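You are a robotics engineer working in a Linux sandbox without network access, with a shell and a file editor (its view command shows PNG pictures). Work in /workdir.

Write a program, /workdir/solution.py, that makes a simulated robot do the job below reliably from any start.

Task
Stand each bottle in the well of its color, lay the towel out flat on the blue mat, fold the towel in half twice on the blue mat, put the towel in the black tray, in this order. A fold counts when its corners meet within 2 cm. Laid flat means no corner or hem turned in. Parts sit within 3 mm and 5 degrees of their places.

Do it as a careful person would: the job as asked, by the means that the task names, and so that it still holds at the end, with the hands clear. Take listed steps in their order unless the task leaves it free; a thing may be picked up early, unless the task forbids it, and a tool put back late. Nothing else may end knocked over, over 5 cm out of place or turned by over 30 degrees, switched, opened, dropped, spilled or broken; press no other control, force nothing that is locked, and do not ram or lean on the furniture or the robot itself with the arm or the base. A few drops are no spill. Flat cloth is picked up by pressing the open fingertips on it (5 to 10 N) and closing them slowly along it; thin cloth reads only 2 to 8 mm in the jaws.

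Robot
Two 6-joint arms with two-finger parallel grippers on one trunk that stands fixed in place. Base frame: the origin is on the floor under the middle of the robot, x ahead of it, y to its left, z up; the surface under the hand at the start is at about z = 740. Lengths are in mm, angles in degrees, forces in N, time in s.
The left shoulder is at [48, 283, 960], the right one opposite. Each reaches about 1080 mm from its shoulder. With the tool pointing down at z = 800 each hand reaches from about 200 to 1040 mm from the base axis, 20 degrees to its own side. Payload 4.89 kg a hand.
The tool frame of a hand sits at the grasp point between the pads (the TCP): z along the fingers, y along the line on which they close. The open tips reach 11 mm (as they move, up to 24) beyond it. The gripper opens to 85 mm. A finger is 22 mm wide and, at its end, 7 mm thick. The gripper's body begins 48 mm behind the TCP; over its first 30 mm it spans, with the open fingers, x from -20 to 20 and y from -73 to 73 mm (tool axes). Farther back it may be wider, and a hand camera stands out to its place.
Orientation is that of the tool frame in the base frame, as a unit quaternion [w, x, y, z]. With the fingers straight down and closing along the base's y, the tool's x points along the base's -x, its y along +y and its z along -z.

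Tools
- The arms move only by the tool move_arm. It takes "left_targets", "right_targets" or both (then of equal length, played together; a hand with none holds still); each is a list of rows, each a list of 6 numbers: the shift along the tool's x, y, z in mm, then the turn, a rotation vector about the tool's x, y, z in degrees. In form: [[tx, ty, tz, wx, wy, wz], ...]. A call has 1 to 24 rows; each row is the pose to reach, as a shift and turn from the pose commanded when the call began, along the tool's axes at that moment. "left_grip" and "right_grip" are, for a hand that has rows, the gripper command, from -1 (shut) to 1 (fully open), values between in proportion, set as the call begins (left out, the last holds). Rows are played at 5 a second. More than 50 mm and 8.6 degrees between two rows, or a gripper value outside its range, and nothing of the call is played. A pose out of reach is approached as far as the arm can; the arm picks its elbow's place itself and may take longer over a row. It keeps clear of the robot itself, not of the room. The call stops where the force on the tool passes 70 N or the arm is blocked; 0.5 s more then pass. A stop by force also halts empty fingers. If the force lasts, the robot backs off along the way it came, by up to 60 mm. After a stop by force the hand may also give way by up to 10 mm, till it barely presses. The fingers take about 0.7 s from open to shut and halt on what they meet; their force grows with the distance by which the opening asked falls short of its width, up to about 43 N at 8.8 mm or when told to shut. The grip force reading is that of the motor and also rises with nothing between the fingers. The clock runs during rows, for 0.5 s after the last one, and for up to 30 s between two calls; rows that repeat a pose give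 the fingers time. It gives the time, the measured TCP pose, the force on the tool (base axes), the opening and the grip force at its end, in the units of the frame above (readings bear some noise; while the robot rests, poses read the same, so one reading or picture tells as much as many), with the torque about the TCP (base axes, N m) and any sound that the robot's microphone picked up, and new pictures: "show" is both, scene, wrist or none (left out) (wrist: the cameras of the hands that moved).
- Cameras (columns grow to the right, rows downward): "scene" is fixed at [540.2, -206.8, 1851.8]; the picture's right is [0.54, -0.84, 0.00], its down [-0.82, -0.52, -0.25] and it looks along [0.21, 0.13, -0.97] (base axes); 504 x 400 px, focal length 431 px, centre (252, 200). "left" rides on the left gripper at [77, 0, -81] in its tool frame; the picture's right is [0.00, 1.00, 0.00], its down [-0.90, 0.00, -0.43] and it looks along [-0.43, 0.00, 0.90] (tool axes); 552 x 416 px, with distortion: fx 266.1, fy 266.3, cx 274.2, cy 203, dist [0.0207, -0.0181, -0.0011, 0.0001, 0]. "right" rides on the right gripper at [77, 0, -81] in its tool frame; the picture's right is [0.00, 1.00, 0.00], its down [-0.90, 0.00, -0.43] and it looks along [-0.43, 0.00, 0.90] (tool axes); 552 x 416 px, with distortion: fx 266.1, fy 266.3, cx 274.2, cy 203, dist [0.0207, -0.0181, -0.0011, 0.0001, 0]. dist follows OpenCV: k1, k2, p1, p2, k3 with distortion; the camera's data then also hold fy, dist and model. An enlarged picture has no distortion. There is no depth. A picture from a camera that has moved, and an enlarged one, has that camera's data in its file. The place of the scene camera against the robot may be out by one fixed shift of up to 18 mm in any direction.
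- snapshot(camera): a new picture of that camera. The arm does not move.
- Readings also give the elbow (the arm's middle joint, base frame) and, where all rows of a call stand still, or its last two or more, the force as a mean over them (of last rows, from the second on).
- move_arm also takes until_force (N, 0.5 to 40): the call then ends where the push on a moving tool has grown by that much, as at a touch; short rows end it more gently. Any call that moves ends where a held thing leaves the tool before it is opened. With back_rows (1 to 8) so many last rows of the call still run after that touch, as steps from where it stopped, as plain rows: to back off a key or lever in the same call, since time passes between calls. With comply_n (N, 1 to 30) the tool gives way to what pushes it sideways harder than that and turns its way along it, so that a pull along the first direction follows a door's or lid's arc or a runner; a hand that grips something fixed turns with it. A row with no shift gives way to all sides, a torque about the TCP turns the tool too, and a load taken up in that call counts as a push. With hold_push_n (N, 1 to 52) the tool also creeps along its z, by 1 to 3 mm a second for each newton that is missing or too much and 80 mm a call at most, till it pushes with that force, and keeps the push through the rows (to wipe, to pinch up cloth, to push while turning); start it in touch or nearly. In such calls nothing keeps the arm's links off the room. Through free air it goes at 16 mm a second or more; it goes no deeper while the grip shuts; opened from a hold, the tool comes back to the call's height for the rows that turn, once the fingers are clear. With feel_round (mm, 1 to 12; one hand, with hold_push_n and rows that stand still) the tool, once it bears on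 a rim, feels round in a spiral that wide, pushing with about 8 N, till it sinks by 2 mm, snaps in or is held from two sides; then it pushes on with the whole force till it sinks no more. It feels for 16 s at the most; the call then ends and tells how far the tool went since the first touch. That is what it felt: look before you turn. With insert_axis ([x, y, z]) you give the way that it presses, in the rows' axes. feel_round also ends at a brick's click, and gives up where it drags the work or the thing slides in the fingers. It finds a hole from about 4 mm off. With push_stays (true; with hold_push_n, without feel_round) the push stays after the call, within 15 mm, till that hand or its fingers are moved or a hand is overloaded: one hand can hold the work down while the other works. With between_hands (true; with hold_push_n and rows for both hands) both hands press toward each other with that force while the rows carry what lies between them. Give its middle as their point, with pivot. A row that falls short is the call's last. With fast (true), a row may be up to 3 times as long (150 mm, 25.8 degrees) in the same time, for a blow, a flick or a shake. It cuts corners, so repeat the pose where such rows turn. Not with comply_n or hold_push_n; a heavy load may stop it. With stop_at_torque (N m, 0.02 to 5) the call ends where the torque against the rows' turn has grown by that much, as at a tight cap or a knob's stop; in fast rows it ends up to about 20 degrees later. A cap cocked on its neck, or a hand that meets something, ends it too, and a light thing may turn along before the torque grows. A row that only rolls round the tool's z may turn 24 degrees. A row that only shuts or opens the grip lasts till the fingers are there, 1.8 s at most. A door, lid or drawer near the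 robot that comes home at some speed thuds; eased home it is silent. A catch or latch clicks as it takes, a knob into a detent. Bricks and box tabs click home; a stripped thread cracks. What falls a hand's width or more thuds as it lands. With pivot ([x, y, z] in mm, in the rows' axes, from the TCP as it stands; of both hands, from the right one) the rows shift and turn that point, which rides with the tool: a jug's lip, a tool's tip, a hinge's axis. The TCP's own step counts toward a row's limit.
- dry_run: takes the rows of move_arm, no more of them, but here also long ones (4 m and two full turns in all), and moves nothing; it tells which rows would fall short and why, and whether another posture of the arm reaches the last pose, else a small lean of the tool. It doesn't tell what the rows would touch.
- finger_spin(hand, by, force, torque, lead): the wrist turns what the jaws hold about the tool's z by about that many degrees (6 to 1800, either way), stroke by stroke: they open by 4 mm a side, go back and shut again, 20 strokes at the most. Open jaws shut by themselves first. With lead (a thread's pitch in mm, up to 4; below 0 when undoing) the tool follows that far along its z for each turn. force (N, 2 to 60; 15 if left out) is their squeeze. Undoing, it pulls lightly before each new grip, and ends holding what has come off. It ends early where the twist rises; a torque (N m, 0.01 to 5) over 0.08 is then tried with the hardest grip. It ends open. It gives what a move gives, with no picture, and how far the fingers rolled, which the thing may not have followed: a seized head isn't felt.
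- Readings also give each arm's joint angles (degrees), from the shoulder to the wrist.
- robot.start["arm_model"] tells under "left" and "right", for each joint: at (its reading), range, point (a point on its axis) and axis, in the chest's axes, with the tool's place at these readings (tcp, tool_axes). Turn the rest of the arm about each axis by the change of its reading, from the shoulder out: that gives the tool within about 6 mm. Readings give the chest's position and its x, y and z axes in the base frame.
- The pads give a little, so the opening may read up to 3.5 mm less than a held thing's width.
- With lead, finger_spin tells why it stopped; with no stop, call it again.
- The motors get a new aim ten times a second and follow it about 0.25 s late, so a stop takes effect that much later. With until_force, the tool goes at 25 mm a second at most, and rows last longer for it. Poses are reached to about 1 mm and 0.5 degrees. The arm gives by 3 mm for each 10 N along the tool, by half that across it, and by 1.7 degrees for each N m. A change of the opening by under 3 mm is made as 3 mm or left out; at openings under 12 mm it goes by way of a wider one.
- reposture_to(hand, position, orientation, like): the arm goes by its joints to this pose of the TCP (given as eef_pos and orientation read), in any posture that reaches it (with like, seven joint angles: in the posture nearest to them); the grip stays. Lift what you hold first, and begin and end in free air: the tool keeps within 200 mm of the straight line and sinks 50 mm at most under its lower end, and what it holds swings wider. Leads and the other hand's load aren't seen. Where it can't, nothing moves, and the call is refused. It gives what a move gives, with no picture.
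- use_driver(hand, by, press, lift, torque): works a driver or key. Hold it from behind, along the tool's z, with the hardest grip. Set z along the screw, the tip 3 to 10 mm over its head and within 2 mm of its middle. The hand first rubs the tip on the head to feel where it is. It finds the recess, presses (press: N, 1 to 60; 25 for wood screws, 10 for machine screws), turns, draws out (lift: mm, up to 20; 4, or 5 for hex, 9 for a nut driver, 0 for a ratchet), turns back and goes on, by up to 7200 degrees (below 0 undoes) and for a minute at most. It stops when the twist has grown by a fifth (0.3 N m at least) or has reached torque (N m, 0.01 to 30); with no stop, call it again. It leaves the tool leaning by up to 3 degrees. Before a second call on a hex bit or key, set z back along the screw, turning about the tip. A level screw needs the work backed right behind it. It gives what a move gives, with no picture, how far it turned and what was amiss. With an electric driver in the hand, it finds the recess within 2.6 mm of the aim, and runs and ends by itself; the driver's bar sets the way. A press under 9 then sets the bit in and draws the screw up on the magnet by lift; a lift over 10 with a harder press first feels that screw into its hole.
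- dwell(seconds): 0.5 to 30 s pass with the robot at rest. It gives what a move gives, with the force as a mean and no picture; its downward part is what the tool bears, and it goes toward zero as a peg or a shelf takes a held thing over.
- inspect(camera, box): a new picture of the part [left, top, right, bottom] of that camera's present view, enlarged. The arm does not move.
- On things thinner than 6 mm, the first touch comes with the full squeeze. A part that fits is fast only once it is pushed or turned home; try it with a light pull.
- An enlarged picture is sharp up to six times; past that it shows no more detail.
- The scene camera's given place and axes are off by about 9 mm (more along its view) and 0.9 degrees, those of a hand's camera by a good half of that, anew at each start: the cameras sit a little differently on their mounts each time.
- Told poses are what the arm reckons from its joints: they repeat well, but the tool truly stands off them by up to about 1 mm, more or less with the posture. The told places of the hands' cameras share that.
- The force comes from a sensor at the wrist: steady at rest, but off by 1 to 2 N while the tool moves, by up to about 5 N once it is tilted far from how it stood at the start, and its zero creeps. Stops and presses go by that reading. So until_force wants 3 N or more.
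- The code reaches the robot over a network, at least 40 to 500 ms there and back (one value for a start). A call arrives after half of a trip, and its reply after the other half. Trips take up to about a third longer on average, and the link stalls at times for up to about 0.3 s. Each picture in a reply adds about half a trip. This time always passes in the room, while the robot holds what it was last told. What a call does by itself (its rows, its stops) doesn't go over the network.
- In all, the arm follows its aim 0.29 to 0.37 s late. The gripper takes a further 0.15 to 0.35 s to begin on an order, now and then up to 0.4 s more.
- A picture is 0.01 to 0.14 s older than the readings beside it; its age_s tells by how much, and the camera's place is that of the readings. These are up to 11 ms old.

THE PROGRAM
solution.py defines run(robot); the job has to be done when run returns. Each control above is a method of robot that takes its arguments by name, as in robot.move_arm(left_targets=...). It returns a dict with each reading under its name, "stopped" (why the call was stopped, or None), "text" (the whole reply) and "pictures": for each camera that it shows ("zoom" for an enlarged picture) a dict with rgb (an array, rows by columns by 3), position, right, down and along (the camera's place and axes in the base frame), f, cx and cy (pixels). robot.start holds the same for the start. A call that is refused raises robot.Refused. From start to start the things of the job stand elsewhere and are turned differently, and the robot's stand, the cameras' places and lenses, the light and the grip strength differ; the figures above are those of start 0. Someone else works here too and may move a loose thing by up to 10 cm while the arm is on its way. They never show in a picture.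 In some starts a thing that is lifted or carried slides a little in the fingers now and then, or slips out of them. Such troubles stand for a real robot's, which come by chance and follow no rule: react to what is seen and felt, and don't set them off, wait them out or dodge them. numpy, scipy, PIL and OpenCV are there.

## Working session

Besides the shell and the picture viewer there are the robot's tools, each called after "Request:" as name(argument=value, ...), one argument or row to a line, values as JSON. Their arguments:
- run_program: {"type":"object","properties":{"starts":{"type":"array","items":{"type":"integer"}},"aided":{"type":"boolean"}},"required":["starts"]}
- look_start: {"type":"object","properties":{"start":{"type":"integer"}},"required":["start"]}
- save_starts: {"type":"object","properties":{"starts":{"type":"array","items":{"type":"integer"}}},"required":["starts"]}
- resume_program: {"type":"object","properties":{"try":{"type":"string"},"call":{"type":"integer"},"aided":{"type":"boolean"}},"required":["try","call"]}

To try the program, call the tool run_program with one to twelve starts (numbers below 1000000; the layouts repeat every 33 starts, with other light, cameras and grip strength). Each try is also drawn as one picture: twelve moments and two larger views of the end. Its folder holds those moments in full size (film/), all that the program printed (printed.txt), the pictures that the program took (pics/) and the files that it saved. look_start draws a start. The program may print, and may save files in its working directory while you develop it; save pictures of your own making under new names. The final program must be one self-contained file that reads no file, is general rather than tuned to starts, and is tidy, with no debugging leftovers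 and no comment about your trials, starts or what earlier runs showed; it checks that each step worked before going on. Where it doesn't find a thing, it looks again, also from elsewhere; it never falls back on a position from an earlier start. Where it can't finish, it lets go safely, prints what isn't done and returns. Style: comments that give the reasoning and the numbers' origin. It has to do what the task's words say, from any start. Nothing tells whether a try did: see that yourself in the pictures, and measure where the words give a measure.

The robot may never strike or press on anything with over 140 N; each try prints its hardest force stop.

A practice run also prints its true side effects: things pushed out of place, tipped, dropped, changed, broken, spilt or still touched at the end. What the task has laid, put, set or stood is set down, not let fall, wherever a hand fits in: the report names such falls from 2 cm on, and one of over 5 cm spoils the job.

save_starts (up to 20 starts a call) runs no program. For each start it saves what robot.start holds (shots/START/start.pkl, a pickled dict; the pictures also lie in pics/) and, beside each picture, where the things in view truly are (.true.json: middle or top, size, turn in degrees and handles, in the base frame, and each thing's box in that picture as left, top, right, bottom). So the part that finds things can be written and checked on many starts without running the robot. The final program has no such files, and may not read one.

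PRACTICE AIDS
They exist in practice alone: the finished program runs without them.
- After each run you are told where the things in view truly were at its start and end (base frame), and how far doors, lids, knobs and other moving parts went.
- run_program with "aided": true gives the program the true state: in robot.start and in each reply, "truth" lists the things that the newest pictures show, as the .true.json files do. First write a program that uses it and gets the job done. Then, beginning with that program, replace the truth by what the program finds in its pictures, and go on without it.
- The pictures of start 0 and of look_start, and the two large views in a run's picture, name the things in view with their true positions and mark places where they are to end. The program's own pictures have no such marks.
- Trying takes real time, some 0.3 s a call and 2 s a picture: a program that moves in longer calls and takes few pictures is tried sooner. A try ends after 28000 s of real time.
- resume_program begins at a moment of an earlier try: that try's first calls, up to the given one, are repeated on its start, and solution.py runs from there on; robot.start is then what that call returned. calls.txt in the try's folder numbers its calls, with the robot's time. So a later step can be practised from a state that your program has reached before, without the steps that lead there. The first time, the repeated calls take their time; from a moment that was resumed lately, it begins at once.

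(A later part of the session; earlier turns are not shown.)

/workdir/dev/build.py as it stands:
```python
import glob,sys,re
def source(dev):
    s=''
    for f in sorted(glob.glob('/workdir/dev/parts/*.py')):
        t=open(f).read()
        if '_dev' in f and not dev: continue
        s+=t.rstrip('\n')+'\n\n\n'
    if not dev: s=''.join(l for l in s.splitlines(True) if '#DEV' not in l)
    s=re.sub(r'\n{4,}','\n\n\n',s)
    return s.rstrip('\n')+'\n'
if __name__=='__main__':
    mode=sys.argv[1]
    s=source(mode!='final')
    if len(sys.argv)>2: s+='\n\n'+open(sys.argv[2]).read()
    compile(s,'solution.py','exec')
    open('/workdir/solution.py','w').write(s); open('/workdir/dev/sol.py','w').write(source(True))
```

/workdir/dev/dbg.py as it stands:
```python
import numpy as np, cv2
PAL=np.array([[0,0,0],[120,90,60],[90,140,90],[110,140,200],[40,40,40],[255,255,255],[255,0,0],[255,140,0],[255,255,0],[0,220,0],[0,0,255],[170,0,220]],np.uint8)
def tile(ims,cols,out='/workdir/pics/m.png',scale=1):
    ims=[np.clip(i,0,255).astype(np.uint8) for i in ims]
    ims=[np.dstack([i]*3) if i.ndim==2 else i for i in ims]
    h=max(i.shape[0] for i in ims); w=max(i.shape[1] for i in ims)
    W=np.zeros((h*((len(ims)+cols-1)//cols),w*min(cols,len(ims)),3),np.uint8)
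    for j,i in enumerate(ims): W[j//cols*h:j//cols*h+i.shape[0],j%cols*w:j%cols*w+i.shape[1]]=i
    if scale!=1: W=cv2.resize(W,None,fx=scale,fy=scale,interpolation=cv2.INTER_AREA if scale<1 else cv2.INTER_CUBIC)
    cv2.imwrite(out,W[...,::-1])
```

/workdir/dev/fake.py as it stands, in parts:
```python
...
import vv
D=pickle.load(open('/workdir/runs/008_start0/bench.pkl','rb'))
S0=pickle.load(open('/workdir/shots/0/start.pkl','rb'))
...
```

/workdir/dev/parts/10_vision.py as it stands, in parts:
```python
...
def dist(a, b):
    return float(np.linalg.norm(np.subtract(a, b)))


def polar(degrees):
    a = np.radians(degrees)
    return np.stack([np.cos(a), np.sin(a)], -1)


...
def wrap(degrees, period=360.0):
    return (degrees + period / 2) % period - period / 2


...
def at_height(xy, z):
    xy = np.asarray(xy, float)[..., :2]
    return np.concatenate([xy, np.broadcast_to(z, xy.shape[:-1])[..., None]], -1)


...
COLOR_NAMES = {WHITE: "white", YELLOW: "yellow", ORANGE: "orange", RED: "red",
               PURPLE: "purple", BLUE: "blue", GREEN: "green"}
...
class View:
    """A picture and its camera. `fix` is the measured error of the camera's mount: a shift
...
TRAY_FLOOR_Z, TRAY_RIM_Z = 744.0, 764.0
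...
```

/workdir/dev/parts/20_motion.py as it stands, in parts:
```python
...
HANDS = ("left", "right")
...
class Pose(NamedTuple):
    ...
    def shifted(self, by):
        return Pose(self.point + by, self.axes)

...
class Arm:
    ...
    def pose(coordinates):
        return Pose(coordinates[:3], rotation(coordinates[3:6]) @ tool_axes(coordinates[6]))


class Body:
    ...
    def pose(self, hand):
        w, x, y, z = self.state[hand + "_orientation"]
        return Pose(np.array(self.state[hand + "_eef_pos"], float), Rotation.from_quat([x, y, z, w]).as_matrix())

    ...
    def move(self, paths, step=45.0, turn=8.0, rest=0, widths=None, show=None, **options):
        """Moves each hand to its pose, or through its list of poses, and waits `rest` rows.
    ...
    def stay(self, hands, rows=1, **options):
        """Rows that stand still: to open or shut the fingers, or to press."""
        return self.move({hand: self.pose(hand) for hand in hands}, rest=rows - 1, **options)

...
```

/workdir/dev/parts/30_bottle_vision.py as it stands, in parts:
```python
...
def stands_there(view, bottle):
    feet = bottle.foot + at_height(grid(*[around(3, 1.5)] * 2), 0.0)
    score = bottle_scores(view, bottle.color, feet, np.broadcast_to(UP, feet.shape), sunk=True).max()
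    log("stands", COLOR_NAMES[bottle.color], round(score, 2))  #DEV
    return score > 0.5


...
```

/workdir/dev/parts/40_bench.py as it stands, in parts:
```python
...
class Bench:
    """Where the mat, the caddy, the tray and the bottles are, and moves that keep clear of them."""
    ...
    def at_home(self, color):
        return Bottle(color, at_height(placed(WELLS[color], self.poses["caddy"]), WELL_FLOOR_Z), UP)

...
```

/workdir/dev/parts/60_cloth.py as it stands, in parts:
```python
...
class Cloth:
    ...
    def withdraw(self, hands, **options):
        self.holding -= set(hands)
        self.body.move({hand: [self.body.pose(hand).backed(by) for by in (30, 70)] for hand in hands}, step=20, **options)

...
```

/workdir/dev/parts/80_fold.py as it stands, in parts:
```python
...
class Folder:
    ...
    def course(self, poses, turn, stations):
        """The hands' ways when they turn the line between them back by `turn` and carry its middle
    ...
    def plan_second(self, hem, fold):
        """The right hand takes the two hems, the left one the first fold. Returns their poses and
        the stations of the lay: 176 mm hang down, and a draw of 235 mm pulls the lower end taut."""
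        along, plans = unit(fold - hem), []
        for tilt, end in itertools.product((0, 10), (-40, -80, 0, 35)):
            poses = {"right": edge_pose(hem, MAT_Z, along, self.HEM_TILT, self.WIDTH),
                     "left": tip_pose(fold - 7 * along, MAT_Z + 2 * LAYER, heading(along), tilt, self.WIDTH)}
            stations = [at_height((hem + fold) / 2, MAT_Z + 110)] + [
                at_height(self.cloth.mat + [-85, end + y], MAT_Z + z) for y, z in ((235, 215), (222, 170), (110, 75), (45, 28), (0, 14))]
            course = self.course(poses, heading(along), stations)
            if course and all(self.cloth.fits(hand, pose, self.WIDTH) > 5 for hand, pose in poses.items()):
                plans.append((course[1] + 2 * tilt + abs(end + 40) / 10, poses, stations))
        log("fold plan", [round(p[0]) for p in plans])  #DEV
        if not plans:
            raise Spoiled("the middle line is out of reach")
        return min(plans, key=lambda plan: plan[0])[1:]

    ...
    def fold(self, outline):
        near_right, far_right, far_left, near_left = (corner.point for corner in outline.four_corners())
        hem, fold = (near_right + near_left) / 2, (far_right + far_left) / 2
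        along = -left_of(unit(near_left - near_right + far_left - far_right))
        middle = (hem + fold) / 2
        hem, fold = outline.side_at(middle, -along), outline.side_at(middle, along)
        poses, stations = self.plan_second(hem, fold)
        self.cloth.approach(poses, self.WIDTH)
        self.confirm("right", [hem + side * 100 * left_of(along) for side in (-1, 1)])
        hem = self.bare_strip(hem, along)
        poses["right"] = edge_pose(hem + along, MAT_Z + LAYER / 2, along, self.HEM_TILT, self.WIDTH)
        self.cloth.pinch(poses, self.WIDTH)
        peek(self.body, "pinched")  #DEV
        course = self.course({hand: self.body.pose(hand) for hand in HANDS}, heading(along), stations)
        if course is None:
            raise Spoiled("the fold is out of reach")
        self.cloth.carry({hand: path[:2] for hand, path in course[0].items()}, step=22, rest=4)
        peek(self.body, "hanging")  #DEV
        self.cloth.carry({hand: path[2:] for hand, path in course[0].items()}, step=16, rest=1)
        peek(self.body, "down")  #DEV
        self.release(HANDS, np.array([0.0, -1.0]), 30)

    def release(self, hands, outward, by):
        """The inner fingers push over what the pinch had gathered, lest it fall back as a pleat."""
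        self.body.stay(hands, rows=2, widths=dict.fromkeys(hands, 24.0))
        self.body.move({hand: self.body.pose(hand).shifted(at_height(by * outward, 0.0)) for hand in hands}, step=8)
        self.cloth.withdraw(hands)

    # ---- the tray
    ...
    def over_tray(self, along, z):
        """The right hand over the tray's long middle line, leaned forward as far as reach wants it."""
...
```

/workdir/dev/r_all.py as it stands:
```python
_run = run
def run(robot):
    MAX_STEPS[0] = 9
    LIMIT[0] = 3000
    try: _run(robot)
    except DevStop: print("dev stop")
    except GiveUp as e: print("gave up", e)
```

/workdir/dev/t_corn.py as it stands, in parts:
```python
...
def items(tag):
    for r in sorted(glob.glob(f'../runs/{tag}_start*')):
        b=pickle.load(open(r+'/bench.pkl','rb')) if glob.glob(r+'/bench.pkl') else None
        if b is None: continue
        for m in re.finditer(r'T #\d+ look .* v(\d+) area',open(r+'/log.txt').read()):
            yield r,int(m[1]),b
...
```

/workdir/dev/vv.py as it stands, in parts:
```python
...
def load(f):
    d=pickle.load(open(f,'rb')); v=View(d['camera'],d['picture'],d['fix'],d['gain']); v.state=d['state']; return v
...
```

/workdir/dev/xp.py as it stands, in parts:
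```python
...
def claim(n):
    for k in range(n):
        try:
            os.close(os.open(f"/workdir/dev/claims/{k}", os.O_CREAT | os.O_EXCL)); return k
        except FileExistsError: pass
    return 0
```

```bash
            axes = tool_axes(turn, tilt)
            pose = Pose(tip - tip_reach(0) * axes[:, 2], axes)
            if arm.reaches(pose):
                break
        return arm.nearest(pose)

    def put_in_tray(self, outline):
        """The packet is hung beside the tray's left wall and drawn in over it, which pulls all its
        layers taut again. 183 mm hang down, and the tray's floor is 225 mm long."""
        self.scoop(outline)
        here = self.body.pose("right")
        lift = [here.shifted(np.array(shift, float)) for shift in ((0, 0, 25), (0, 50, 120), (0, 90, 210))]
        self.cloth.carry({"right": lift + [self.over_tray(150, TRAY_RIM_Z + 200)]}, step=22, rest=3, show="wrist")
        self.bench.check_tray(self.body.view("right"))
        peek(self.body, "over the tray")  #DEV
        self.cloth.carry({"right": [self.over_tray(along, z) for along, z in (
            (150, TRAY_RIM_Z + 190), (135, TRAY_RIM_Z + 140), (40, TRAY_RIM_Z + 55), (-35, TRAY_FLOOR_Z + 28), (-78, TRAY_FLOOR_Z + 16))]},
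            step=14, rest=1)
        peek(self.body, "in the tray")  #DEV
        self.release(["right"], -polar(wrap(self.bench.poses["tray"][2], 180) + 90), 10)

    def is_in_tray(self):
        tray = self.bench.poses["tray"]
        view = self.bench.look_from({"right": (tray[0] - 20, tray[1], 960, 0)})["right"]
        outline = self.cloth.outline(view, tray[:2], 220)
        noted(outline)  #DEV
        return bool(outline) and self.is_quarter(outline) and self.bench.inside("tray", TRAY_SIZE, outline.points, 6).all()
E
cat > parts/90_run.py <<'E'
# ---------------------------------------------------------------- the whole job

TOWEL_STEPS = ("lay the towel flat", "fold it once", "fold it a second time", "put it in the tray")


class TowelJob:
    """Looks at the towel before every move and does the next step only if the last one shows as
    done. Whatever goes wrong, it starts over by laying the towel flat."""

    ROUNDS = 60

    def __init__(self, bench):
        self.bench, self.cloth = bench, Cloth(bench)
        self.spreader, self.hem, self.folder = Spreader(self.cloth), Hem(self.cloth), Folder(self.cloth)
        self.done = 0       # steps seen to be done
        self.tried = 0      # steps carried out
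        self.attempts = []  # to get it flat, since the last fold or heap

    def run(self):
        for _ in range(self.ROUNDS):
            try:
                if self.advance():
                    return
            except Spoiled as trouble:
                log("SPOILED", trouble)  #DEV
                self.cloth.put_down()
        raise GiveUp("too many tries")

    def advance(self):
        """One look and one move. True once the towel lies folded in the tray."""
        tried = self.tried
        if tried == 4 and self.folder.is_in_tray():
            self.done = 4
            return True
        outline = self.cloth.look()
        if tried == 3 and self.folder.is_quarter(outline):
            self.done, move = 3, self.folder.put_in_tray
        elif tried == 2 and self.folder.is_half(outline):
            self.done, move = 2, self.folder.fold
        elif self.hem.is_flat(outline):
            self.done, move, self.attempts = 1, self.hem.fold, []
        else:
            self.done, move = 0, self.flatten
        log("== step", self.done, move.__qualname__, f"#{_CALLS[0]}")  #DEV
        STEP_HOOK(self)  #DEV
        self.tried = self.done
        move(outline)
        self.tried = self.done + 1
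        return False

    def flatten(self, outline):
        """The mildest remedy that the towel's state allows, unless that has just failed twice."""
        def worth(remedy, *since):
            recent = list(itertools.takewhile(lambda name: name not in since, reversed(self.attempts)))
            return recent.count(remedy) < 2

        if self.attempts[-1:] in (["lay"], ["wipe"]) and worth("wipe", "lay") and self.hem.is_open(outline):
            self.attempts.append("wipe")
            self.hem.smooth(outline)
        elif worth("lay", "turn") and (corners := self.hem.near_corners(outline)):
            self.attempts.append("lay")
            self.hem.lay_flat(corners)
        elif worth("turn") and (corners := self.spreader.long_hem(outline)):
            self.attempts.append("turn")
            self.spreader.turn_over(corners)
        else:
            self.attempts = []
            self.spreader.open_heap(outline)
        log("did", self.attempts[-1:] or "heap")  #DEV


def run(robot):
    robot = Spy(robot)  #DEV
    bench = Bench(Body(robot))
    bench.survey()
    left_over = BottleSorter(bench).run()
    dump_bench(bench)  #DEV
    log("== bottles done", left_over, f"#{_CALLS[0]}")  #DEV
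    job = TowelJob(bench)
    job.run()
    log("== all done", f"#{_CALLS[0]}")  #DEV
    bench.park()
E
python3 - <<'E'
p='parts/20_motion.py'; s=open(p).read()
old=s[s.index("    def leaning(self, tip, yaw):"):s.index("            pose = Pose(tip - tip_reach(0) * axes[:, 2], axes)")]
s=s.replace(old,'''    def leaning(self, tip, yaw, toward=None):
        """The pose with the shut fingers' tips at this point, leaned away from the shoulder (or
        `toward` a heading) as little as it takes to reach it: 45 degrees add 140 mm at the table
        and 220 mm high above it."""
        for tilt in range(0, 65, 5):
            axes = tool_axes(yaw, tilt, heading(tip - self.base) if toward is None else toward)
''')
open(p,'w').write(s)
p='parts/35_cloth_vision.py'; s=open(p).read()
s=s.replace('''        return cv2.pointPolygonTest(self.points.astype(np.float32), tuple(map(float, point[:2])), True)
''','''        return bool(self) and cv2.pointPolygonTest(self.points.astype(np.float32), tuple(map(float, point)), True) > -5
''')
s=s.replace('''    def four_corners(self):''','''    def narrowest(self):
        """Its least extents along the two sides of that rectangle, the outer tenths left out."""
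        pose, size = self.box()
        points = local(self.points, pose)
        return np.array([min(np.ptp(points[np.abs(points[:, 1 - k] - station) < 4, k])
                             for station in np.linspace(-0.4, 0.4, 13) * size[1 - k]) for k in (0, 1)])

    def four_corners(self):''')
open(p,'w').write(s)
p='parts/40_bench.py'; s=open(p).read()
s=s.replace('''    def refind_caddy(self):''','''    def check_tray(self, view):
        """Measures the tray anew in a near view, if it shows there."""
        pose, score, sighting = self.search("tray", view, reach=120)
        log("tray", self.poses["tray"], pose, score, len(sighting[0]), truth(self.body, "tray"))  #DEV
        if score > 0.6 and len(sighting[0]) > 40:
            self.poses["tray"] = pose

    def refind_caddy(self):''')
open(p,'w').write(s)
p='parts/05_dev.py'; s=open(p).read()
s+='''

def noted(outline):
    if outline:
        tlog("look", f"v{outline.view.number} area {outline.area / TOWEL_SIZE.prod():.3f} open {outline.open_share():.2f}", *outline.box(), outline.narrowest(), [(*c.point.round().astype(int).tolist(), round(c.score, 1)) for c in outline.corners])
'''
open(p,'w').write(s)
E
cat > t_fake.py <<'E'
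from fake import *
import fake, vv, sys
vv.log=lambda *a:None; vv.keep_view=lambda v,p,b:setattr(v,'number',0)
H=TOWEL_SIZE/2
for mat in ((815,-15),(815,85),(815,-115),(865,-115)):
    print(mat); m=np.array(mat,float)
    f,body,bench=setup(mat); job=TowelJob(bench); c,sp,he,fo=job.cloth,job.spreader,job.hem,job.folder
    def attempt(name,fn):
        try: fn()
        except Spoiled as e: print('   SPOILED',name,e); c.put_down()
        report(f,bench,name)
    for xs in ((-40,8,3),(30,8,-3)):
        f.shape=[(np.r_[m+xs[:2],xs[2]],-H,H)]; f.spans=[310]
        o=c.look(); attempt('turn',lambda:sp.turn_over(sp.long_hem(o)))
    f.shape=[(np.r_[m+(-14,12),2],-H,H)]
    o=c.look(); print('   flat',he.is_flat(o),he.sides(o.four_corners())); attempt('smooth',lambda:he.smooth(o))
    attempt('lay',lambda:he.lay_flat(he.near_corners(o)))
    attempt('fold1',lambda:he.fold(o))
    f.shape=[(np.r_[m+(-14,12),1],-H,H*[0,1])]
    vv.ledge=lambda *a:10.0
    o=c.look(); print('   half',fo.is_half(o),o.box()); attempt('fold2',lambda:fo.fold(o))
    f.shape=[(np.r_[m+(-14,-50),1],H*[-1,0],H*[0,1])]
    o=c.look(); print('   quarter',fo.is_quarter(o),o.box()); attempt('tray',lambda:fo.put_in_tray(o))
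    f.shape=[(np.r_[placed([-74,99],bench.poses['tray']),10],H*[0,-1],H*[1,0])]
    print('   in tray',fo.is_in_tray())
    o=c.look(); attempt('fetch',lambda:sp.open_heap(o))
    # heap -> cone -> triangle
    f.shape=[(np.r_[m+(40,330),40],-H,H*[0.1,-0.1])]
    o=c.look()
    def look2(look=c.look):
        t=body.pose('left').tip[:2]; r=body.pose('right').tip[:2]
        if c.holding=={'left'}: f.shape=[(np.r_[t+(0,-450),45]+np.r_[turned(H,45),0],-H,H*[-0.2,-0.2])]
        if len(c.holding)==2: f.shape=[(np.r_[r+(205,290),-38]-np.r_[turned(H,-38),0],H*[0,-0.8],H)]
        return look()
    c.look=look2; f.spans=[444,310]
    attempt('unfold',lambda:sp.open_heap(o))
E
time python3 t_fake.py
```

```text
(815, -15)
   turn calls 14 clear (63, 2, 'right')  [] 0
   turn calls 28 clear (36, 17, 'left')  [] 0
   flat True [ 0.3 -1.2  0.2 -1.7]
   smooth calls 34 clear (20, 33, 'right')  [] 0
   lay calls 50 clear (36, 36, 'right')  [] 0
   fold1 calls 67 clear (35, 61, 'right')  [] 0
   half True (array([725.5,  -4.4,   1. ]), array([146.4, 396.4]))
   fold2 calls 81 clear (70, 68, 'right')  [] 0
   quarter True (array([723.8,  32.6,   1. ]), array([146.2, 198.6]))
   tray calls 95 clear (74, 83, 'right')  [] 0
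   in tray True
   fetch calls 109 clear (63, 99, 'right')  [] 0
   unfold calls 146 clear (29, 131, 'right')  [] 0
(815, 85)
   turn calls 14 clear (57, 12, 'right')  [] 0
   turn calls 28 clear (33, 17, 'left')  [] 0
   flat True [ 0.1 -2.5 -0.1 -1.3]
   smooth calls 34 clear (47, 31, 'right')  [] 0
   lay calls 50 clear (37, 38, 'right')  [] 0
   fold1 calls 67 clear (35, 61, 'right')  [] 0
   half True (array([725.5,  95.5,   1. ]), array([146.4, 396.4]))
   fold2 calls 81 clear (70, 68, 'right')  [] 0
   quarter True (array([723.7, 132.5,   1. ]), array([146.3, 198.5]))
   tray calls 95 clear (65, 83, 'right')  [] 0
   in tray True
   fetch calls 109 clear (63, 99, 'right')  [] 0
   unfold calls 146 clear (29, 131, 'right')  [] 0
(815, -115)
   turn calls 14 clear (65, 12, 'right')  [] 0
   turn calls 28 clear (34, 18, 'right')  [] 0
   flat True [ 0.1 -2.1 -0.1 -1.9]
   smooth calls 34 clear (65, 31, 'right')  [] 0
   lay calls 50 clear (36, 36, 'right')  [] 0
   fold1 calls 67 clear (35, 61, 'right')  [] 0
   half True (array([ 725.5, -104.4,    1. ]), array([146.4, 396.5]))
   fold2 calls 81 clear (70, 68, 'right') BAD [('reach', 80, 'left', array([ 793., -145.,  781.]), array([-29., 818.,  90., -29.])), ('reach', 81, 'left', array([ 793., -145.,  796.]), array([-29., 820.,  90., -29.]))] 6
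   quarter True (array([723.8, -67.2,   1. ]), array([146.3, 198.6]))
   tray calls 95 clear (80, 94, 'right')  [] 0
   in tray True
   fetch calls 109 clear (63, 99, 'right')  [] 0
   unfold calls 146 clear (29, 131, 'right')  [] 0
(865, -115)
   turn calls 14 clear (57, 12, 'right')  [] 0
   turn calls 28 clear (51, 17, 'right')  [] 0
   flat True [ 0.2 -1.6  0.5 -1.9]
   smooth calls 34 clear (21, 33, 'right')  [] 0
   lay calls 50 clear (36, 36, 'right')  [] 0
   fold1 calls 67 clear (35, 61, 'right')  [] 0
   half True (array([ 775.5, -104.3,    1. ]), array([146.5, 396.4]))
   fold2 calls 81 clear (70, 68, 'right') BAD [('reach', 80, 'left', array([ 839., -143.,  781.]), array([-29., 820.,  85., -29.])), ('reach', 80, 'left', array([ 839., -145.,  781.]), array([-29., 821.,  85., -29.]))] 7
   quarter True (array([773.7, -67.4,   1. ]), array([146.4, 198.6]))
   tray calls 95 clear (76, 91, 'right')  [] 0
   in tray True
   fetch calls 109 clear (42, 99, 'right')  [] 0
   unfold calls 146 clear (29, 131, 'right')  [] 0
real	0m20.081s
user	0m19.670s
sys	0m0.821s
```

```bash
cd /workdir/dev; python3 - <<'E'
p='parts/80_fold.py'; s=open(p).read()
s=s.replace('''for y, z in ((235, 215), (222, 170), (110, 75), (45, 28), (0, 14))]''','''
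                for y, z in ((235, 215), (222, 170), (110, 75), (45, 28), (0, 14), (-30, 14))]''').replace("MAT_Z + z) \n","MAT_Z + z)\n")
s=s.replace('''{hand: path[2:] for hand, path in course[0].items()}''','''{hand: path[2:-1] for hand, path in course[0].items()}''')
s=s.replace('''        self.release(HANDS, np.array([0.0, -1.0]), 30)

    def release(self, hands, outward, by):
        """The inner fingers push over what the pinch had gathered, lest it fall back as a pleat."""
        self.body.stay(hands, rows=2, widths=dict.fromkeys(hands, 24.0))
        self.body.move({hand: self.body.pose(hand).shifted(at_height(by * outward, 0.0)) for hand in hands}, step=8)
        self.cloth.withdraw(hands)
''','''        self.release({hand: path[-1] for hand, path in course[0].items()})

    def release(self, beyond):
        """Opens and moves on to these poses: the inner fingers push over what the pinch had
        gathered, lest it fall back as a pleat."""
        self.body.stay(list(beyond), rows=2, widths=dict.fromkeys(beyond, 24.0))
        self.body.move(beyond, step=8)
        self.cloth.withdraw(list(beyond))
''')
s=s.replace('''        self.release(["right"], -polar(wrap(self.bench.poses["tray"][2], 180) + 90), 10)''','''        self.release({"right": self.over_tray(-88, TRAY_FLOOR_Z + 16)})''')
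open(p,'w').write(s)
E
python3 t_fake.py | grep -c BAD
cat > /tmp/g.py <<'E'
import sys; sys.path.insert(0,'/workdir/dev')
from vv import *
import vv
sc=[]
vv.log=lambda *a: sc.append(a[-1]) if a[0]=='stands' else None
for s in (0,2,9,15,16,18):
    r=f'../runs/038_start{s}'; b=pickle.load(open(r+'/bench.pkl','rb'))
    bench=Bench(None); bench.poses=b['poses']
    for f in sorted(glob.glob(r+'/v0[0-7]*.pkl')):
        d=pickle.load(open(f,'rb'))
        if d['camera']!='right' or d['state']['right_eef_pos'][2]<950 or dist(d['state']['right_eef_pos'][:2],b['poses']['caddy'][:2])>140: continue
        v=View('right',d['picture'],b['fixes']['right'],d['gain']); sc.clear()
        for c in COLOR_NAMES: stands_there(v,bench.at_home(c))
        print(s,f[-7:-4],np.round(np.subtract(d['state']['right_eef_pos'],[*b['poses']['caddy'][:2],0])),[float(x) for x in sc])
E
python3 /tmp/g.py | head -40
```

```text
0
0 005 [   4.   15. 1020.] [0.13, 0.0, 0.0, 0.0, 0.03, 0.03, 0.0]
0 033 [  25.  108. 1060.] [1.0, 1.0, 1.0, 1.0, 0.03, 0.03, 0.0]
0 057 [  26.  108. 1060.] [1.0, 1.0, 1.0, 1.0, 1.0, 0.0, 0.0]
0 064 [  25.  108. 1060.] [1.0, 1.0, 1.0, 1.0, 1.0, 0.0, 0.0]
0 074 [  26.  108. 1060.] [1.0, 1.0, 1.0, 1.0, 1.0, 0.0, 1.0]
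2 005 [ -21.    0. 1020.] [0.0, 0.0, 0.0, 0.0, 0.0, 0.03, 0.0]
2 033 [  15.   51. 1060.] [1.0, 1.0, 1.0, 1.0, 0.0, 0.0, 0.0]
9 005 [   8.   14. 1020.] [0.13, 0.0, 0.0, 0.0, 0.0, 0.0, 0.0]
9 023 [ -12.   79. 1060.] [1.0, 0.0, 0.0, 0.0, 0.07, 0.0, 0.0]
9 029 [ -12.   80. 1060.] [1.0, 0.0, 0.0, 0.0, 0.03, 0.0, 0.0]
9 035 [ -11.   79. 1059.] [1.0, 0.0, 0.0, 0.0, 0.07, 0.0, 0.0]
9 056 [ -12.   79. 1061.] [1.0, 0.0, 1.0, 1.0, 1.0, 1.0, 1.0]
9 062 [ -12.   79. 1060.] [1.0, 0.0, 1.0, 1.0, 0.83, 1.0, 1.0]
9 068 [ -12.   80. 1060.] [1.0, 0.0, 1.0, 1.0, 1.0, 1.0, 1.0]
9 074 [ -12.   80. 1060.] [1.0, 0.0, 1.0, 1.0, 0.83, 1.0, 1.0]
15 005 [  14.   -5. 1021.] [0.07, 0.0, 0.0, 0.0, 0.03, 0.0, 0.0]
15 021 [  20.   75. 1060.] [0.13, 0.0, 0.0, 0.0, 0.0, 0.0, 0.0]
15 034 [  22.   74. 1060.] [1.0, 1.0, 0.0, 0.0, 0.0, 0.0, 0.0]
15 044 [  21.   75. 1060.] [1.0, 1.0, 1.0, 0.0, 0.0, 0.0, 0.0]
15 062 [  21.   74. 1059.] [1.0, 1.0, 1.0, 1.0, 1.0, 1.0, 0.0]
16 005 [  24.   -0. 1021.] [0.0, 0.0, 0.0, 0.0, 0.0, 0.0, 0.0]
18 005 [ -16.   17. 1020.] [0.0, 0.0, 0.0, 0.0, 0.0, 0.0, 0.0]
```

```bash
cd /workdir/dev; sed -i 's/MAX_STEPS\[0\] = 9/MAX_STEPS[0] = 16/; s/LIMIT\[0\] = 3000/LIMIT[0] = 3600/' r_all.py; python3 build.py dev r_all.py; python3 -m pyflakes ../solution.py 2>/dev/null | head
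```

```text
(no output)
```

Request:
run_program(
  starts=[0,2,4,5,8,9,11,12,15,16,18,19],
  aided=true,
)

```text
start 0: the program ran to its end; ended at 1113 s after 408 calls; force stops 0; side effects: drop towel is still touched; picture: runs/039_start0/film.png
truly, at the start (base frame, mm): color wheel caddy middle [679.0, -420.0, 758.0], turned 174.0 degrees; white squeeze bottle middle [763.0, 25.0, 798.0], turned 161.0 degrees; red squeeze bottle middle [891.0, -103.0, 798.0], turned -124.0 degrees; orange squeeze bottle middle [690.0, -121.0, 798.0], turned 110.0 degrees; yellow squeeze bottle middle [929.0, 96.0, 798.0], turned 71.0 degrees; green squeeze bottle middle [799.0, 85.0, 798.0], turned 108.0 degrees; blue squeeze bottle middle [785.0, -202.0, 798.0], turned -51.0 degrees; purple squeeze bottle middle [769.0, -78.0, 798.0], turned 33.0 degrees; towel middle [829.0, 377.0, 761.0], its own corners [[791.0, 335.0, 741.0], [929.0, 346.0, 754.0], [869.0, 404.0, 753.0], [686.0, 426.0, 741.0]], 27% lying open; blue mat top [815.0, -15.0, 742.0], turned -90.0 degrees; linen tray top [910.0, -429.0, 744.0], turned -101.0 degrees
truly, at the end (base frame, mm): color wheel caddy middle [679.0, -420.0, 758.0], turned 174.0 degrees; white squeeze bottle middle [680.0, -420.0, 804.0], turned 158.0 degrees; red squeeze bottle middle [648.0, -464.0, 804.0], turned -63.0 degrees; orange squeeze bottle middle [624.0, -415.0, 804.0], turned 110.0 degrees; yellow squeeze bottle middle [657.0, -370.0, 804.0], turned -29.0 degrees; green squeeze bottle middle [711.0, -376.0, 804.0], turned 133.0 degrees; blue squeeze bottle middle [734.0, -426.0, 804.0], turned -51.0 degrees; purple squeeze bottle middle [702.0, -470.0, 804.0], turned 14.0 degrees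; towel middle [710.0, 80.0, 746.0], its own corners [[673.0, 334.0, 752.0], [845.0, 124.0, 768.0], [660.0, -159.0, 756.0], [839.0, 8.0, 743.0]], 55% lying open; blue mat top [815.0, -15.0, 742.0], turned -90.0 degrees; linen tray top [910.0, -429.0, 744.0], turned -101.0 degrees; leaflet middle [1180.0, 8.0, 873.0], turned -82.0 degrees
dev stop

start 2: the program ran to its end; ended at 1097 s after 469 calls; force stops 0; side effects: none; picture: runs/039_start2/film.png
truly, at the start (base frame, mm): color wheel caddy middle [690.0, -366.0, 758.0], turned 178.0 degrees; white squeeze bottle middle [859.0, -111.0, 798.0], turned 165.0 degrees; red squeeze bottle middle [760.0, -115.0, 798.0], turned 153.0 degrees; orange squeeze bottle middle [933.0, 46.0, 798.0], turned 43.0 degrees; yellow squeeze bottle middle [804.0, -26.0, 798.0], turned -64.0 degrees; green squeeze bottle middle [799.0, 82.0, 798.0], turned -109.0 degrees; blue squeeze bottle middle [729.0, 30.0, 798.0], turned 82.0 degrees; purple squeeze bottle middle [662.0, -106.0, 798.0], turned -164.0 degrees; towel middle [852.0, 342.0, 762.0], its own corners [[831.0, 327.0, 741.0], [929.0, 234.0, 758.0], [930.0, 335.0, 754.0], [761.0, 457.0, 741.0]], 27% lying open; blue mat top [815.0, -15.0, 742.0], turned -90.0 degrees; linen tray top [903.0, -422.0, 744.0], turned -94.0 degrees
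truly, at the end (base frame, mm): color wheel caddy middle [690.0, -366.0, 758.0], turned 178.0 degrees; white squeeze bottle middle [690.0, -366.0, 804.0], turned 165.0 degrees; red squeeze bottle middle [660.0, -413.0, 804.0], turned -142.0 degrees; orange squeeze bottle middle [636.0, -365.0, 804.0], turned 43.0 degrees; yellow squeeze bottle middle [664.0, -318.0, 804.0], turned -101.0 degrees; green squeeze bottle middle [718.0, -318.0, 804.0], turned -50.0 degrees; blue squeeze bottle middle [745.0, -367.0, 804.0], turned 82.0 degrees; purple squeeze bottle middle [717.0, -414.0, 804.0], turned 156.0 degrees; towel middle [697.0, 48.0, 746.0], its own corners [[643.0, 292.0, 749.0], [844.0, 111.0, 756.0], [653.0, -192.0, 750.0], [808.0, -5.0, 765.0]], 54% lying open; blue mat top [815.0, -15.0, 742.0], turned -90.0 degrees; linen tray top [903.0, -422.0, 744.0], turned -94.0 degrees
dev stop

start 4: the program ran to its end; ended at 1047 s after 433 calls; force stops 0; side effects: none; picture: runs/039_start4/film.png
truly, at the start (base frame, mm): color wheel caddy middle [693.0, -436.0, 758.0], turned 88.0 degrees; white squeeze bottle middle [701.0, -139.0, 798.0], turned 84.0 degrees; red squeeze bottle middle [766.0, 0.0, 798.0], turned -154.0 degrees; orange squeeze bottle middle [904.0, 131.0, 798.0], turned 166.0 degrees; yellow squeeze bottle middle [815.0, -135.0, 798.0], turned 47.0 degrees; green squeeze bottle middle [756.0, 160.0, 798.0], turned 78.0 degrees; blue squeeze bottle middle [678.0, 102.0, 798.0], turned -140.0 degrees; purple squeeze bottle middle [701.0, -197.0, 798.0], turned 146.0 degrees; towel middle [806.0, 361.0, 760.0], its own corners [[756.0, 321.0, 741.0], [879.0, 249.0, 758.0], [842.0, 353.0, 770.0], [731.0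, 487.0, 741.0]], 28% lying open; blue mat top [815.0, -15.0, 742.0], turned -90.0 degrees; linen tray top [954.0, -403.0, 744.0], turned -85.0 degrees; black tray middle [954.0, -403.0, 752.0], turned -85.0 degrees
truly, at the end (base frame, mm): color wheel caddy middle [693.0, -436.0, 758.0], turned 88.0 degrees; white squeeze bottle middle [694.0, -435.0, 804.0], turned 84.0 degrees; red squeeze bottle middle [647.0, -407.0, 804.0], turned -164.0 degrees; orange squeeze bottle middle [695.0, -381.0, 804.0], turned -144.0 degrees; yellow squeeze bottle middle [743.0, -410.0, 804.0], turned 47.0 degrees; green squeeze bottle middle [740.0, -465.0, 804.0], turned -12.0 degrees; blue squeeze bottle middle [691.0, -492.0, 804.0], turned -65.0 degrees; purple squeeze bottle middle [645.0, -462.0, 804.0], turned -179.0 degrees; towel middle [764.0, 353.0, 757.0], its own corners [[724.0, 411.0, 754.0], [767.0, 397.0, 764.0], [755.0, 368.0, 741.0], [726.0, 421.0, 741.0]], 15% lying open; blue mat top [815.0, -15.0, 742.0], turned -90.0 degrees; linen tray top [954.0, -403.0, 744.0], turned -85.0 degrees
dev stop

start 5: the program ran to its end; ended at 1117 s after 413 calls; force stops 0; side effects: none; picture: runs/039_start5/film.png
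truly, at the start (base frame, mm): color wheel caddy middle [695.0, -408.0, 758.0], turned -2.0 degrees; white squeeze bottle middle [820.0, -8.0, 798.0], turned 113.0 degrees; red squeeze bottle middle [689.0, -5.0, 798.0], turned 55.0 degrees; orange squeeze bottle middle [919.0, 44.0, 798.0], turned 146.0 degrees; yellow squeeze bottle middle [777.0, -130.0, 798.0], turned -28.0 degrees; green squeeze bottle middle [698.0, -209.0, 798.0], turned -144.0 degrees; blue squeeze bottle middle [895.0, -192.0, 798.0], turned -36.0 degrees; purple squeeze bottle middle [766.0, 95.0, 798.0], turned 118.0 degrees; towel middle [831.0, 358.0, 758.0], its own corners [[804.0, 334.0, 741.0], [924.0, 279.0, 760.0], [873.0, 384.0, 762.0], [700.0, 447.0, 741.0]], 30% lying open; blue mat top [815.0, -15.0, 742.0], turned -90.0 degrees; linen tray top [938.0, -395.0, 744.0], turned -94.0 degrees
truly, at the end (base frame, mm): color wheel caddy middle [695.0, -408.0, 758.0], turned -2.0 degrees; white squeeze bottle middle [696.0, -408.0, 804.0], turned 113.0 degrees; red squeeze bottle middle [725.0, -361.0, 804.0], turned 110.0 degrees; orange squeeze bottle middle [750.0, -409.0, 804.0], turned 146.0 degrees; yellow squeeze bottle middle [721.0, -458.0, 804.0], turned -58.0 degrees; green squeeze bottle middle [667.0, -456.0, 804.0], turned -154.0 degrees; blue squeeze bottle middle [640.0, -405.0, 804.0], turned -31.0 degrees; purple squeeze bottle middle [669.0, -360.0, 804.0], turned 68.0 degrees; towel middle [795.0, -19.0, 746.0], its own corners [[955.0, 156.0, 748.0], [677.0, 182.0, 743.0], [736.0, -200.0, 747.0], [909.0, -222.0, 743.0]], 78% lying open; blue mat top [815.0, -15.0, 742.0], turned -90.0 degrees; linen tray top [938.0, -395.0, 744.0], turned -94.0 degrees
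dev stop

start 8: the program ran to its end; ended at 1101 s after 415 calls; force stops 0; side effects: none; picture: runs/039_start8/film.png
truly, at the start (base frame, mm): color wheel caddy middle [691.0, -313.0, 758.0], turned 72.0 degrees; white squeeze bottle middle [777.0, 51.0, 798.0], turned -9.0 degrees; red squeeze bottle middle [745.0, -79.0, 798.0], turned 143.0 degrees; orange squeeze bottle middle [740.0, -11.0, 798.0], turned -87.0 degrees; yellow squeeze bottle middle [810.0, -14.0, 798.0], turned 105.0 degrees; green squeeze bottle middle [704.0, 158.0, 798.0], turned 130.0 degrees; blue squeeze bottle middle [938.0, -6.0, 798.0], turned -38.0 degrees; purple squeeze bottle middle [859.0, -101.0, 798.0], turned 75.0 degrees; towel middle [764.0, 382.0, 762.0], its own corners [[719.0, 348.0, 741.0], [842.0, 291.0, 761.0], [876.0, 458.0, 741.0], [688.0, 482.0, 741.0]], 27% lying open; blue mat top [815.0, 35.0, 742.0], turned -90.0 degrees; linen tray top [944.0, -333.0, 744.0], turned -88.0 degrees
truly, at the end (base frame, mm): color wheel caddy middle [691.0, -313.0, 758.0], turned 72.0 degrees; white squeeze bottle middle [691.0, -312.0, 804.0], turned -9.0 degrees; red squeeze bottle middle [654.0, -272.0, 804.0], turned 118.0 degrees; orange squeeze bottle middle [707.0, -261.0, 804.0], turned -37.0 degrees; yellow squeeze bottle middle [744.0, -301.0, 804.0], turned 105.0 degrees; green squeeze bottle middle [728.0, -353.0, 804.0], turned 115.0 degrees; blue squeeze bottle middle [674.0, -364.0, 804.0], turned 32.0 degrees; purple squeeze bottle middle [636.0, -324.0, 804.0], turned 95.0 degrees; towel middle [794.0, 59.0, 746.0], its own corners [[901.0, 271.0, 745.0], [695.0, 225.0, 761.0], [686.0, -144.0, 747.0], [948.0, -122.0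, 743.0]], 81% lying open; blue mat top [815.0, 35.0, 742.0], turned -90.0 degrees; linen tray top [944.0, -333.0, 744.0], turned -88.0 degrees
dev stop

start 9: the program ran to its end; ended at 1131 s after 415 calls; force stops 0; side effects: none; picture: runs/039_start9/film.png
truly, at the start (base frame, mm): color wheel caddy middle [721.0, -391.0, 758.0], turned -92.0 degrees; white squeeze bottle middle [831.0, -99.0, 798.0], turned 65.0 degrees; red squeeze bottle middle [638.0, -69.0, 798.0], turned 61.0 degrees; orange squeeze bottle middle [720.0, -184.0, 798.0], turned 61.0 degrees; yellow squeeze bottle middle [852.0, 0.0, 798.0], turned -179.0 degrees; green squeeze bottle middle [693.0, 76.0, 798.0], turned -117.0 degrees; blue squeeze bottle middle [775.0, 137.0, 798.0], turned -41.0 degrees; purple squeeze bottle middle [713.0, -97.0, 798.0], turned 95.0 degrees; towel middle [777.0, 366.0, 761.0], its own corners [[734.0, 341.0, 741.0], [851.0, 258.0, 759.0], [852.0, 363.0, 744.0], [698.0, 460.0, 741.0]], 25% lying open; blue mat top [815.0, -15.0, 742.0], turned -90.0 degrees; linen tray top [932.0, -390.0, 744.0], turned -90.0 degrees; black tray middle [932.0, -390.0, 752.0], turned -90.0 degrees
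truly, at the end (base frame, mm): color wheel caddy middle [721.0, -391.0, 758.0], turned -92.0 degrees; white squeeze bottle middle [721.0, -392.0, 804.0], turned 65.0 degrees; red squeeze bottle middle [767.0, -419.0, 804.0], turned 51.0 degrees; orange squeeze bottle middle [719.0, -446.0, 804.0], turned 1.0 degrees; yellow squeeze bottle middle [673.0, -418.0, 804.0], turned -179.0 degrees; green squeeze bottle middle [674.0, -363.0, 804.0], turned -117.0 degrees; blue squeeze bottle middle [722.0, -336.0, 804.0], turned -112.0 degrees; purple squeeze bottle middle [769.0, -365.0, 804.0], turned 120.0 degrees; towel middle [808.0, -4.0, 745.0], its own corners [[950.0, -202.0, 743.0], [704.0, -202.0, 743.0], [700.0, 191.0, 743.0], [946.0, 196.0, 743.0]], 87% lying open; blue mat top [815.0, -15.0, 742.0], turned -90.0 degrees; linen tray top [932.0, -390.0, 744.0], turned -90.0 degrees
dev stop

start 11: the program ran to its end; ended at 1037 s after 376 calls; force stops 0; side effects: none; picture: runs/039_start11/film.png
truly, at the start (base frame, mm): color wheel caddy middle [702.0, -361.0, 758.0], turned 177.0 degrees; white squeeze bottle middle [962.0, -4.0, 798.0], turned 103.0 degrees; red squeeze bottle middle [921.0, -77.0, 798.0], turned 145.0 degrees; orange squeeze bottle middle [737.0, -36.0, 798.0], turned -82.0 degrees; yellow squeeze bottle middle [744.0, -187.0, 798.0], turned -107.0 degrees; green squeeze bottle middle [833.0, 16.0, 798.0], turned 41.0 degrees; blue squeeze bottle middle [846.0, 98.0, 798.0], turned -76.0 degrees; purple squeeze bottle middle [665.0, -50.0, 798.0], turned -145.0 degrees; towel middle [840.0, 364.0, 763.0], its own corners [[789.0, 339.0, 741.0], [916.0, 265.0, 760.0], [915.0, 353.0, 753.0], [754.0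, 469.0, 742.0]], 25% lying open; blue mat top [815.0, -15.0, 742.0], turned -90.0 degrees; linen tray top [925.0, -419.0, 744.0], turned -87.0 degrees; black tray middle [925.0, -419.0, 752.0], turned -87.0 degrees
truly, at the end (base frame, mm): color wheel caddy middle [703.0, -361.0, 758.0], turned 177.0 degrees; white squeeze bottle middle [703.0, -361.0, 804.0], turned 104.0 degrees; red squeeze bottle middle [672.0, -407.0, 804.0], turned -140.0 degrees; orange squeeze bottle middle [647.0, -357.0, 804.0], turned -82.0 degrees; yellow squeeze bottle middle [678.0, -311.0, 804.0], turned -137.0 degrees; green squeeze bottle middle [732.0, -315.0, 804.0], turned 22.0 degrees; blue squeeze bottle middle [758.0, -364.0, 804.0], turned 104.0 degrees; purple squeeze bottle middle [728.0, -409.0, 804.0], turned 175.0 degrees; towel middle [823.0, 16.0, 751.0], its own corners [[688.0, 142.0, 747.0], [912.0, 154.0, 743.0], [942.0, -181.0, 749.0], [734.0, -133.0, 758.0]], 62% lying open; blue mat top [815.0, -15.0, 742.0], turned -90.0 degrees; linen tray top [925.0, -419.0, 744.0], turned -87.0 degrees
dev stop

start 12: the program ran to its end; ended at 921 s after 381 calls; force stops 0; side effects: none; picture: runs/039_start12/film.png
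truly, at the start (base frame, mm): color wheel caddy middle [693.0, -364.0, 758.0], turned 13.0 degrees; white squeeze bottle middle [786.0, 2.0, 798.0], turned 166.0 degrees; red squeeze bottle middle [925.0, 39.0, 798.0], turned 22.0 degrees; orange squeeze bottle middle [830.0, -162.0, 798.0], turned 179.0 degrees; yellow squeeze bottle middle [913.0, -148.0, 798.0], turned 59.0 degrees; green squeeze bottle middle [679.0, 35.0, 798.0], turned 78.0 degrees; blue squeeze bottle middle [773.0, -81.0, 798.0], turned 124.0 degrees; purple squeeze bottle middle [910.0, -52.0, 798.0], turned -178.0 degrees; towel middle [826.0, 359.0, 760.0], its own corners [[809.0, 337.0, 753.0], [912.0, 256.0, 758.0], [873.0, 362.0, 758.0], [728.0, 466.0, 741.0]], 27% lying open; blue mat top [815.0, -15.0, 742.0], turned -90.0 degrees; linen tray top [925.0, -398.0, 744.0], turned -96.0 degrees; black tray middle [925.0, -398.0, 752.0], turned -96.0 degrees
truly, at the end (base frame, mm): color wheel caddy middle [693.0, -364.0, 758.0], turned 13.0 degrees; white squeeze bottle middle [693.0, -365.0, 804.0], turned 166.0 degrees; red squeeze bottle middle [709.0, -312.0, 804.0], turned 92.0 degrees; orange squeeze bottle middle [747.0, -351.0, 804.0], turned -161.0 degrees; yellow squeeze bottle middle [731.0, -405.0, 804.0], turned 59.0 degrees; green squeeze bottle middle [678.0, -416.0, 804.0], turned 62.0 degrees; blue squeeze bottle middle [640.0, -377.0, 804.0], turned 134.0 degrees; purple squeeze bottle middle [656.0, -324.0, 804.0], turned 147.0 degrees; towel middle [860.0, 44.0, 750.0], its own corners [[933.0, -176.0, 743.0], [821.0, 20.0, 743.0], [693.0, 220.0, 741.0], [923.0, 193.0, 750.0]], 40% lying open; blue mat top [815.0, -15.0, 742.0], turned -90.0 degrees; linen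 tray top [925.0, -398.0, 744.0], turned -96.0 degrees
dev stop

start 15: the program ran to its end; ended at 1207 s after 430 calls; force stops 0; side effects: drop towel is still touched; picture: runs/039_start15/film.png
truly, at the start (base frame, mm): color wheel caddy middle [689.0, -491.0, 758.0], turned -17.0 degrees; white squeeze bottle middle [935.0, 58.0, 798.0], turned -138.0 degrees; red squeeze bottle middle [748.0, -98.0, 798.0], turned 79.0 degrees; orange squeeze bottle middle [776.0, -244.0, 798.0], turned 31.0 degrees; yellow squeeze bottle middle [937.0, -70.0, 798.0], turned -105.0 degrees; green squeeze bottle middle [755.0, -33.0, 798.0], turned 124.0 degrees; blue squeeze bottle middle [841.0, -158.0, 798.0], turned 6.0 degrees; purple squeeze bottle middle [704.0, -219.0, 798.0], turned -121.0 degrees; towel middle [793.0, 231.0, 761.0], its own corners [[757.0, 220.0, 741.0], [837.0, 129.0, 758.0], [813.0, 228.0, 781.0], [686.0, 361.0, 741.0]], 27% lying open; blue mat top [815.0, -115.0, 742.0], turned -90.0 degrees; linen tray top [929.0, -516.0, 744.0], turned -98.0 degrees
truly, at the end (base frame, mm): color wheel caddy middle [689.0, -491.0, 758.0], turned -17.0 degrees; white squeeze bottle middle [689.0, -490.0, 804.0], turned -138.0 degrees; red squeeze bottle middle [729.0, -455.0, 804.0], turned 109.0 degrees; orange squeeze bottle middle [740.0, -508.0, 804.0], turned 31.0 degrees; yellow squeeze bottle middle [703.0, -544.0, 804.0], turned -159.0 degrees; green squeeze bottle middle [649.0, -528.0, 804.0], turned 89.0 degrees; blue squeeze bottle middle [636.0, -476.0, 804.0], turned -3.0 degrees; purple squeeze bottle middle [677.0, -437.0, 804.0], turned -166.0 degrees; towel middle [772.0, 146.0, 751.0], its own corners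 [[781.0, 393.0, 776.0], [730.0, 116.0, 742.0], [771.0, -59.0, 754.0], [780.0, 20.0, 750.0]], 39% lying open; blue mat top [815.0, -115.0, 742.0], turned -90.0 degrees; linen tray top [929.0, -516.0, 744.0], turned -98.0 degrees
dev stop

start 16: the program ran to its end; ended at 1039 s after 364 calls; force stops 0; side effects: none; picture: runs/039_start16/film.png
truly, at the start (base frame, mm): color wheel caddy middle [729.0, -442.0, 758.0], turned -90.0 degrees; white squeeze bottle middle [996.0, -112.0, 798.0], turned 75.0 degrees; red squeeze bottle middle [828.0, -176.0, 798.0], turned -143.0 degrees; orange squeeze bottle middle [994.0, -16.0, 798.0], turned 44.0 degrees; yellow squeeze bottle middle [826.0, -254.0, 798.0], turned -26.0 degrees; green squeeze bottle middle [866.0, -10.0, 798.0], turned 103.0 degrees; blue squeeze bottle middle [736.0, -224.0, 798.0], turned 85.0 degrees; purple squeeze bottle middle [801.0, -33.0, 798.0], turned -113.0 degrees; towel middle [834.0, 264.0, 761.0], its own corners [[810.0, 246.0, 741.0], [941.0, 220.0, 749.0], [877.0, 280.0, 756.0], [722.0, 354.0, 741.0]], 28% lying open; blue mat top [865.0, -115.0, 742.0], turned -90.0 degrees; linen tray top [939.0, -528.0, 744.0], turned -90.0 degrees; black tray middle [939.0, -528.0, 752.0], turned -90.0 degrees
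truly, at the end (base frame, mm): color wheel caddy middle [729.0, -442.0, 758.0], turned -90.0 degrees; white squeeze bottle middle [730.0, -442.0, 804.0], turned 90.0 degrees; red squeeze bottle middle [777.0, -470.0, 804.0], turned -143.0 degrees; orange squeeze bottle middle [729.0, -498.0, 804.0], turned -71.0 degrees; yellow squeeze bottle middle [682.0, -470.0, 804.0], turned -26.0 degrees; green squeeze bottle middle [681.0, -415.0, 804.0], turned 128.0 degrees; blue squeeze bottle middle [730.0, -387.0, 804.0], turned 24.0 degrees; purple squeeze bottle middle [777.0, -415.0, 804.0], turned -88.0 degrees; towel middle [856.0, 69.0, 762.0], its own corners [[753.0, 165.0, 746.0], [900.0, 161.0, 751.0], [818.0, -82.0, 747.0], [943.0, 59.0, 743.0]], 23% lying open; blue mat top [865.0, -115.0, 742.0], turned -90.0 degrees; linen tray top [939.0, -528.0, 744.0], turned -90.0 degrees
dev stop

start 18: the program ran to its end; ended at 1098 s after 411 calls; force stops 0; side effects: drop towel is still touched; picture: runs/039_start18/film.png
truly, at the start (base frame, mm): color wheel caddy middle [682.0, -268.0, 758.0], turned -85.0 degrees; white squeeze bottle middle [747.0, 177.0, 798.0], turned -100.0 degrees; red squeeze bottle middle [765.0, -109.0, 798.0], turned 121.0 degrees; orange squeeze bottle middle [954.0, 92.0, 798.0], turned -2.0 degrees; yellow squeeze bottle middle [788.0, -33.0, 798.0], turned 102.0 degrees; green squeeze bottle middle [891.0, 210.0, 798.0], turned -88.0 degrees; blue squeeze bottle middle [675.0, 37.0, 798.0], turned 89.0 degrees; purple squeeze bottle middle [743.0, 109.0, 798.0], turned -56.0 degrees; towel middle [853.0, 465.0, 760.0], its own corners [[814.0, 443.0, 741.0], [929.0, 367.0, 748.0], [933.0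, 464.0, 763.0], [804.0, 564.0, 741.0]], 28% lying open; blue mat top [815.0, 85.0, 742.0], turned -90.0 degrees; linen tray top [937.0, -294.0, 744.0], turned -97.0 degrees
truly, at the end (base frame, mm): color wheel caddy middle [682.0, -268.0, 758.0], turned -85.0 degrees; white squeeze bottle middle [682.0, -269.0, 804.0], turned -100.0 degrees; red squeeze bottle middle [731.0, -292.0, 804.0], turned 121.0 degrees; orange squeeze bottle middle [687.0, -323.0, 804.0], turned -67.0 degrees; yellow squeeze bottle middle [637.0, -300.0, 804.0], turned 102.0 degrees; green squeeze bottle middle [632.0, -245.0, 804.0], turned -83.0 degrees; blue squeeze bottle middle [676.0, -214.0, 804.0], turned 19.0 degrees; purple squeeze bottle middle [726.0, -238.0, 804.0], turned -36.0 degrees; towel middle [776.0, 283.0, 751.0], its own corners [[760.0, 538.0, 765.0], [767.0, 260.0, 743.0], [742.0, 51.0, 743.0], [779.0, 184.0, 743.0]], 46% lying open; blue mat top [815.0, 85.0, 742.0], turned -90.0 degrees; linen tray top [937.0, -294.0, 744.0], turned -97.0 degrees
dev stop

start 19: the program ran to its end; ended at 1032 s after 409 calls; force stops 0; side effects: none; picture: runs/039_start19/film.png
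truly, at the start (base frame, mm): color wheel caddy middle [705.0, -307.0, 758.0], turned -74.0 degrees; white squeeze bottle middle [918.0, -87.0, 798.0], turned -140.0 degrees; red squeeze bottle middle [850.0, 42.0, 798.0], turned -138.0 degrees; orange squeeze bottle middle [732.0, -39.0, 798.0], turned -175.0 degrees; yellow squeeze bottle middle [747.0, 73.0, 798.0], turned 115.0 degrees; green squeeze bottle middle [852.0, -63.0, 798.0], turned 176.0 degrees; blue squeeze bottle middle [721.0, 137.0, 798.0], turned 103.0 degrees; purple squeeze bottle middle [923.0, 118.0, 798.0], turned -42.0 degrees; towel middle [880.0, 448.0, 760.0], its own corners [[848.0, 442.0, 741.0], [930.0, 346.0, 756.0], [942.0, 442.0, 768.0], [789.0, 550.0, 742.0]], 25% lying open; blue mat top [815.0, 85.0, 742.0], turned -90.0 degrees; linen tray top [931.0, -310.0, 744.0], turned -89.0 degrees
truly, at the end (base frame, mm): color wheel caddy middle [705.0, -307.0, 758.0], turned -74.0 degrees; white squeeze bottle middle [704.0, -307.0, 804.0], turned -140.0 degrees; red squeeze bottle middle [759.0, -321.0, 804.0], turned 42.0 degrees; orange squeeze bottle middle [719.0, -360.0, 804.0], turned 135.0 degrees; yellow squeeze bottle middle [667.0, -346.0, 804.0], turned 115.0 degrees; green squeeze bottle middle [652.0, -294.0, 804.0], turned -159.0 degrees; blue squeeze bottle middle [690.0, -254.0, 804.0], turned 43.0 degrees; purple squeeze bottle middle [743.0, -268.0, 804.0], turned 3.0 degrees; towel middle [686.0, 209.0, 746.0], its own corners [[651.0, 445.0, 745.0], [791.0, 292.0, 758.0], [630.0, -41.0, 751.0], [851.0, 137.0, 743.0]], 55% lying open; blue mat top [815.0, 85.0, 742.0], turned -90.0 degrees; linen tray top [931.0, -310.0, 744.0], turned -89.0 degrees
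dev stop
```

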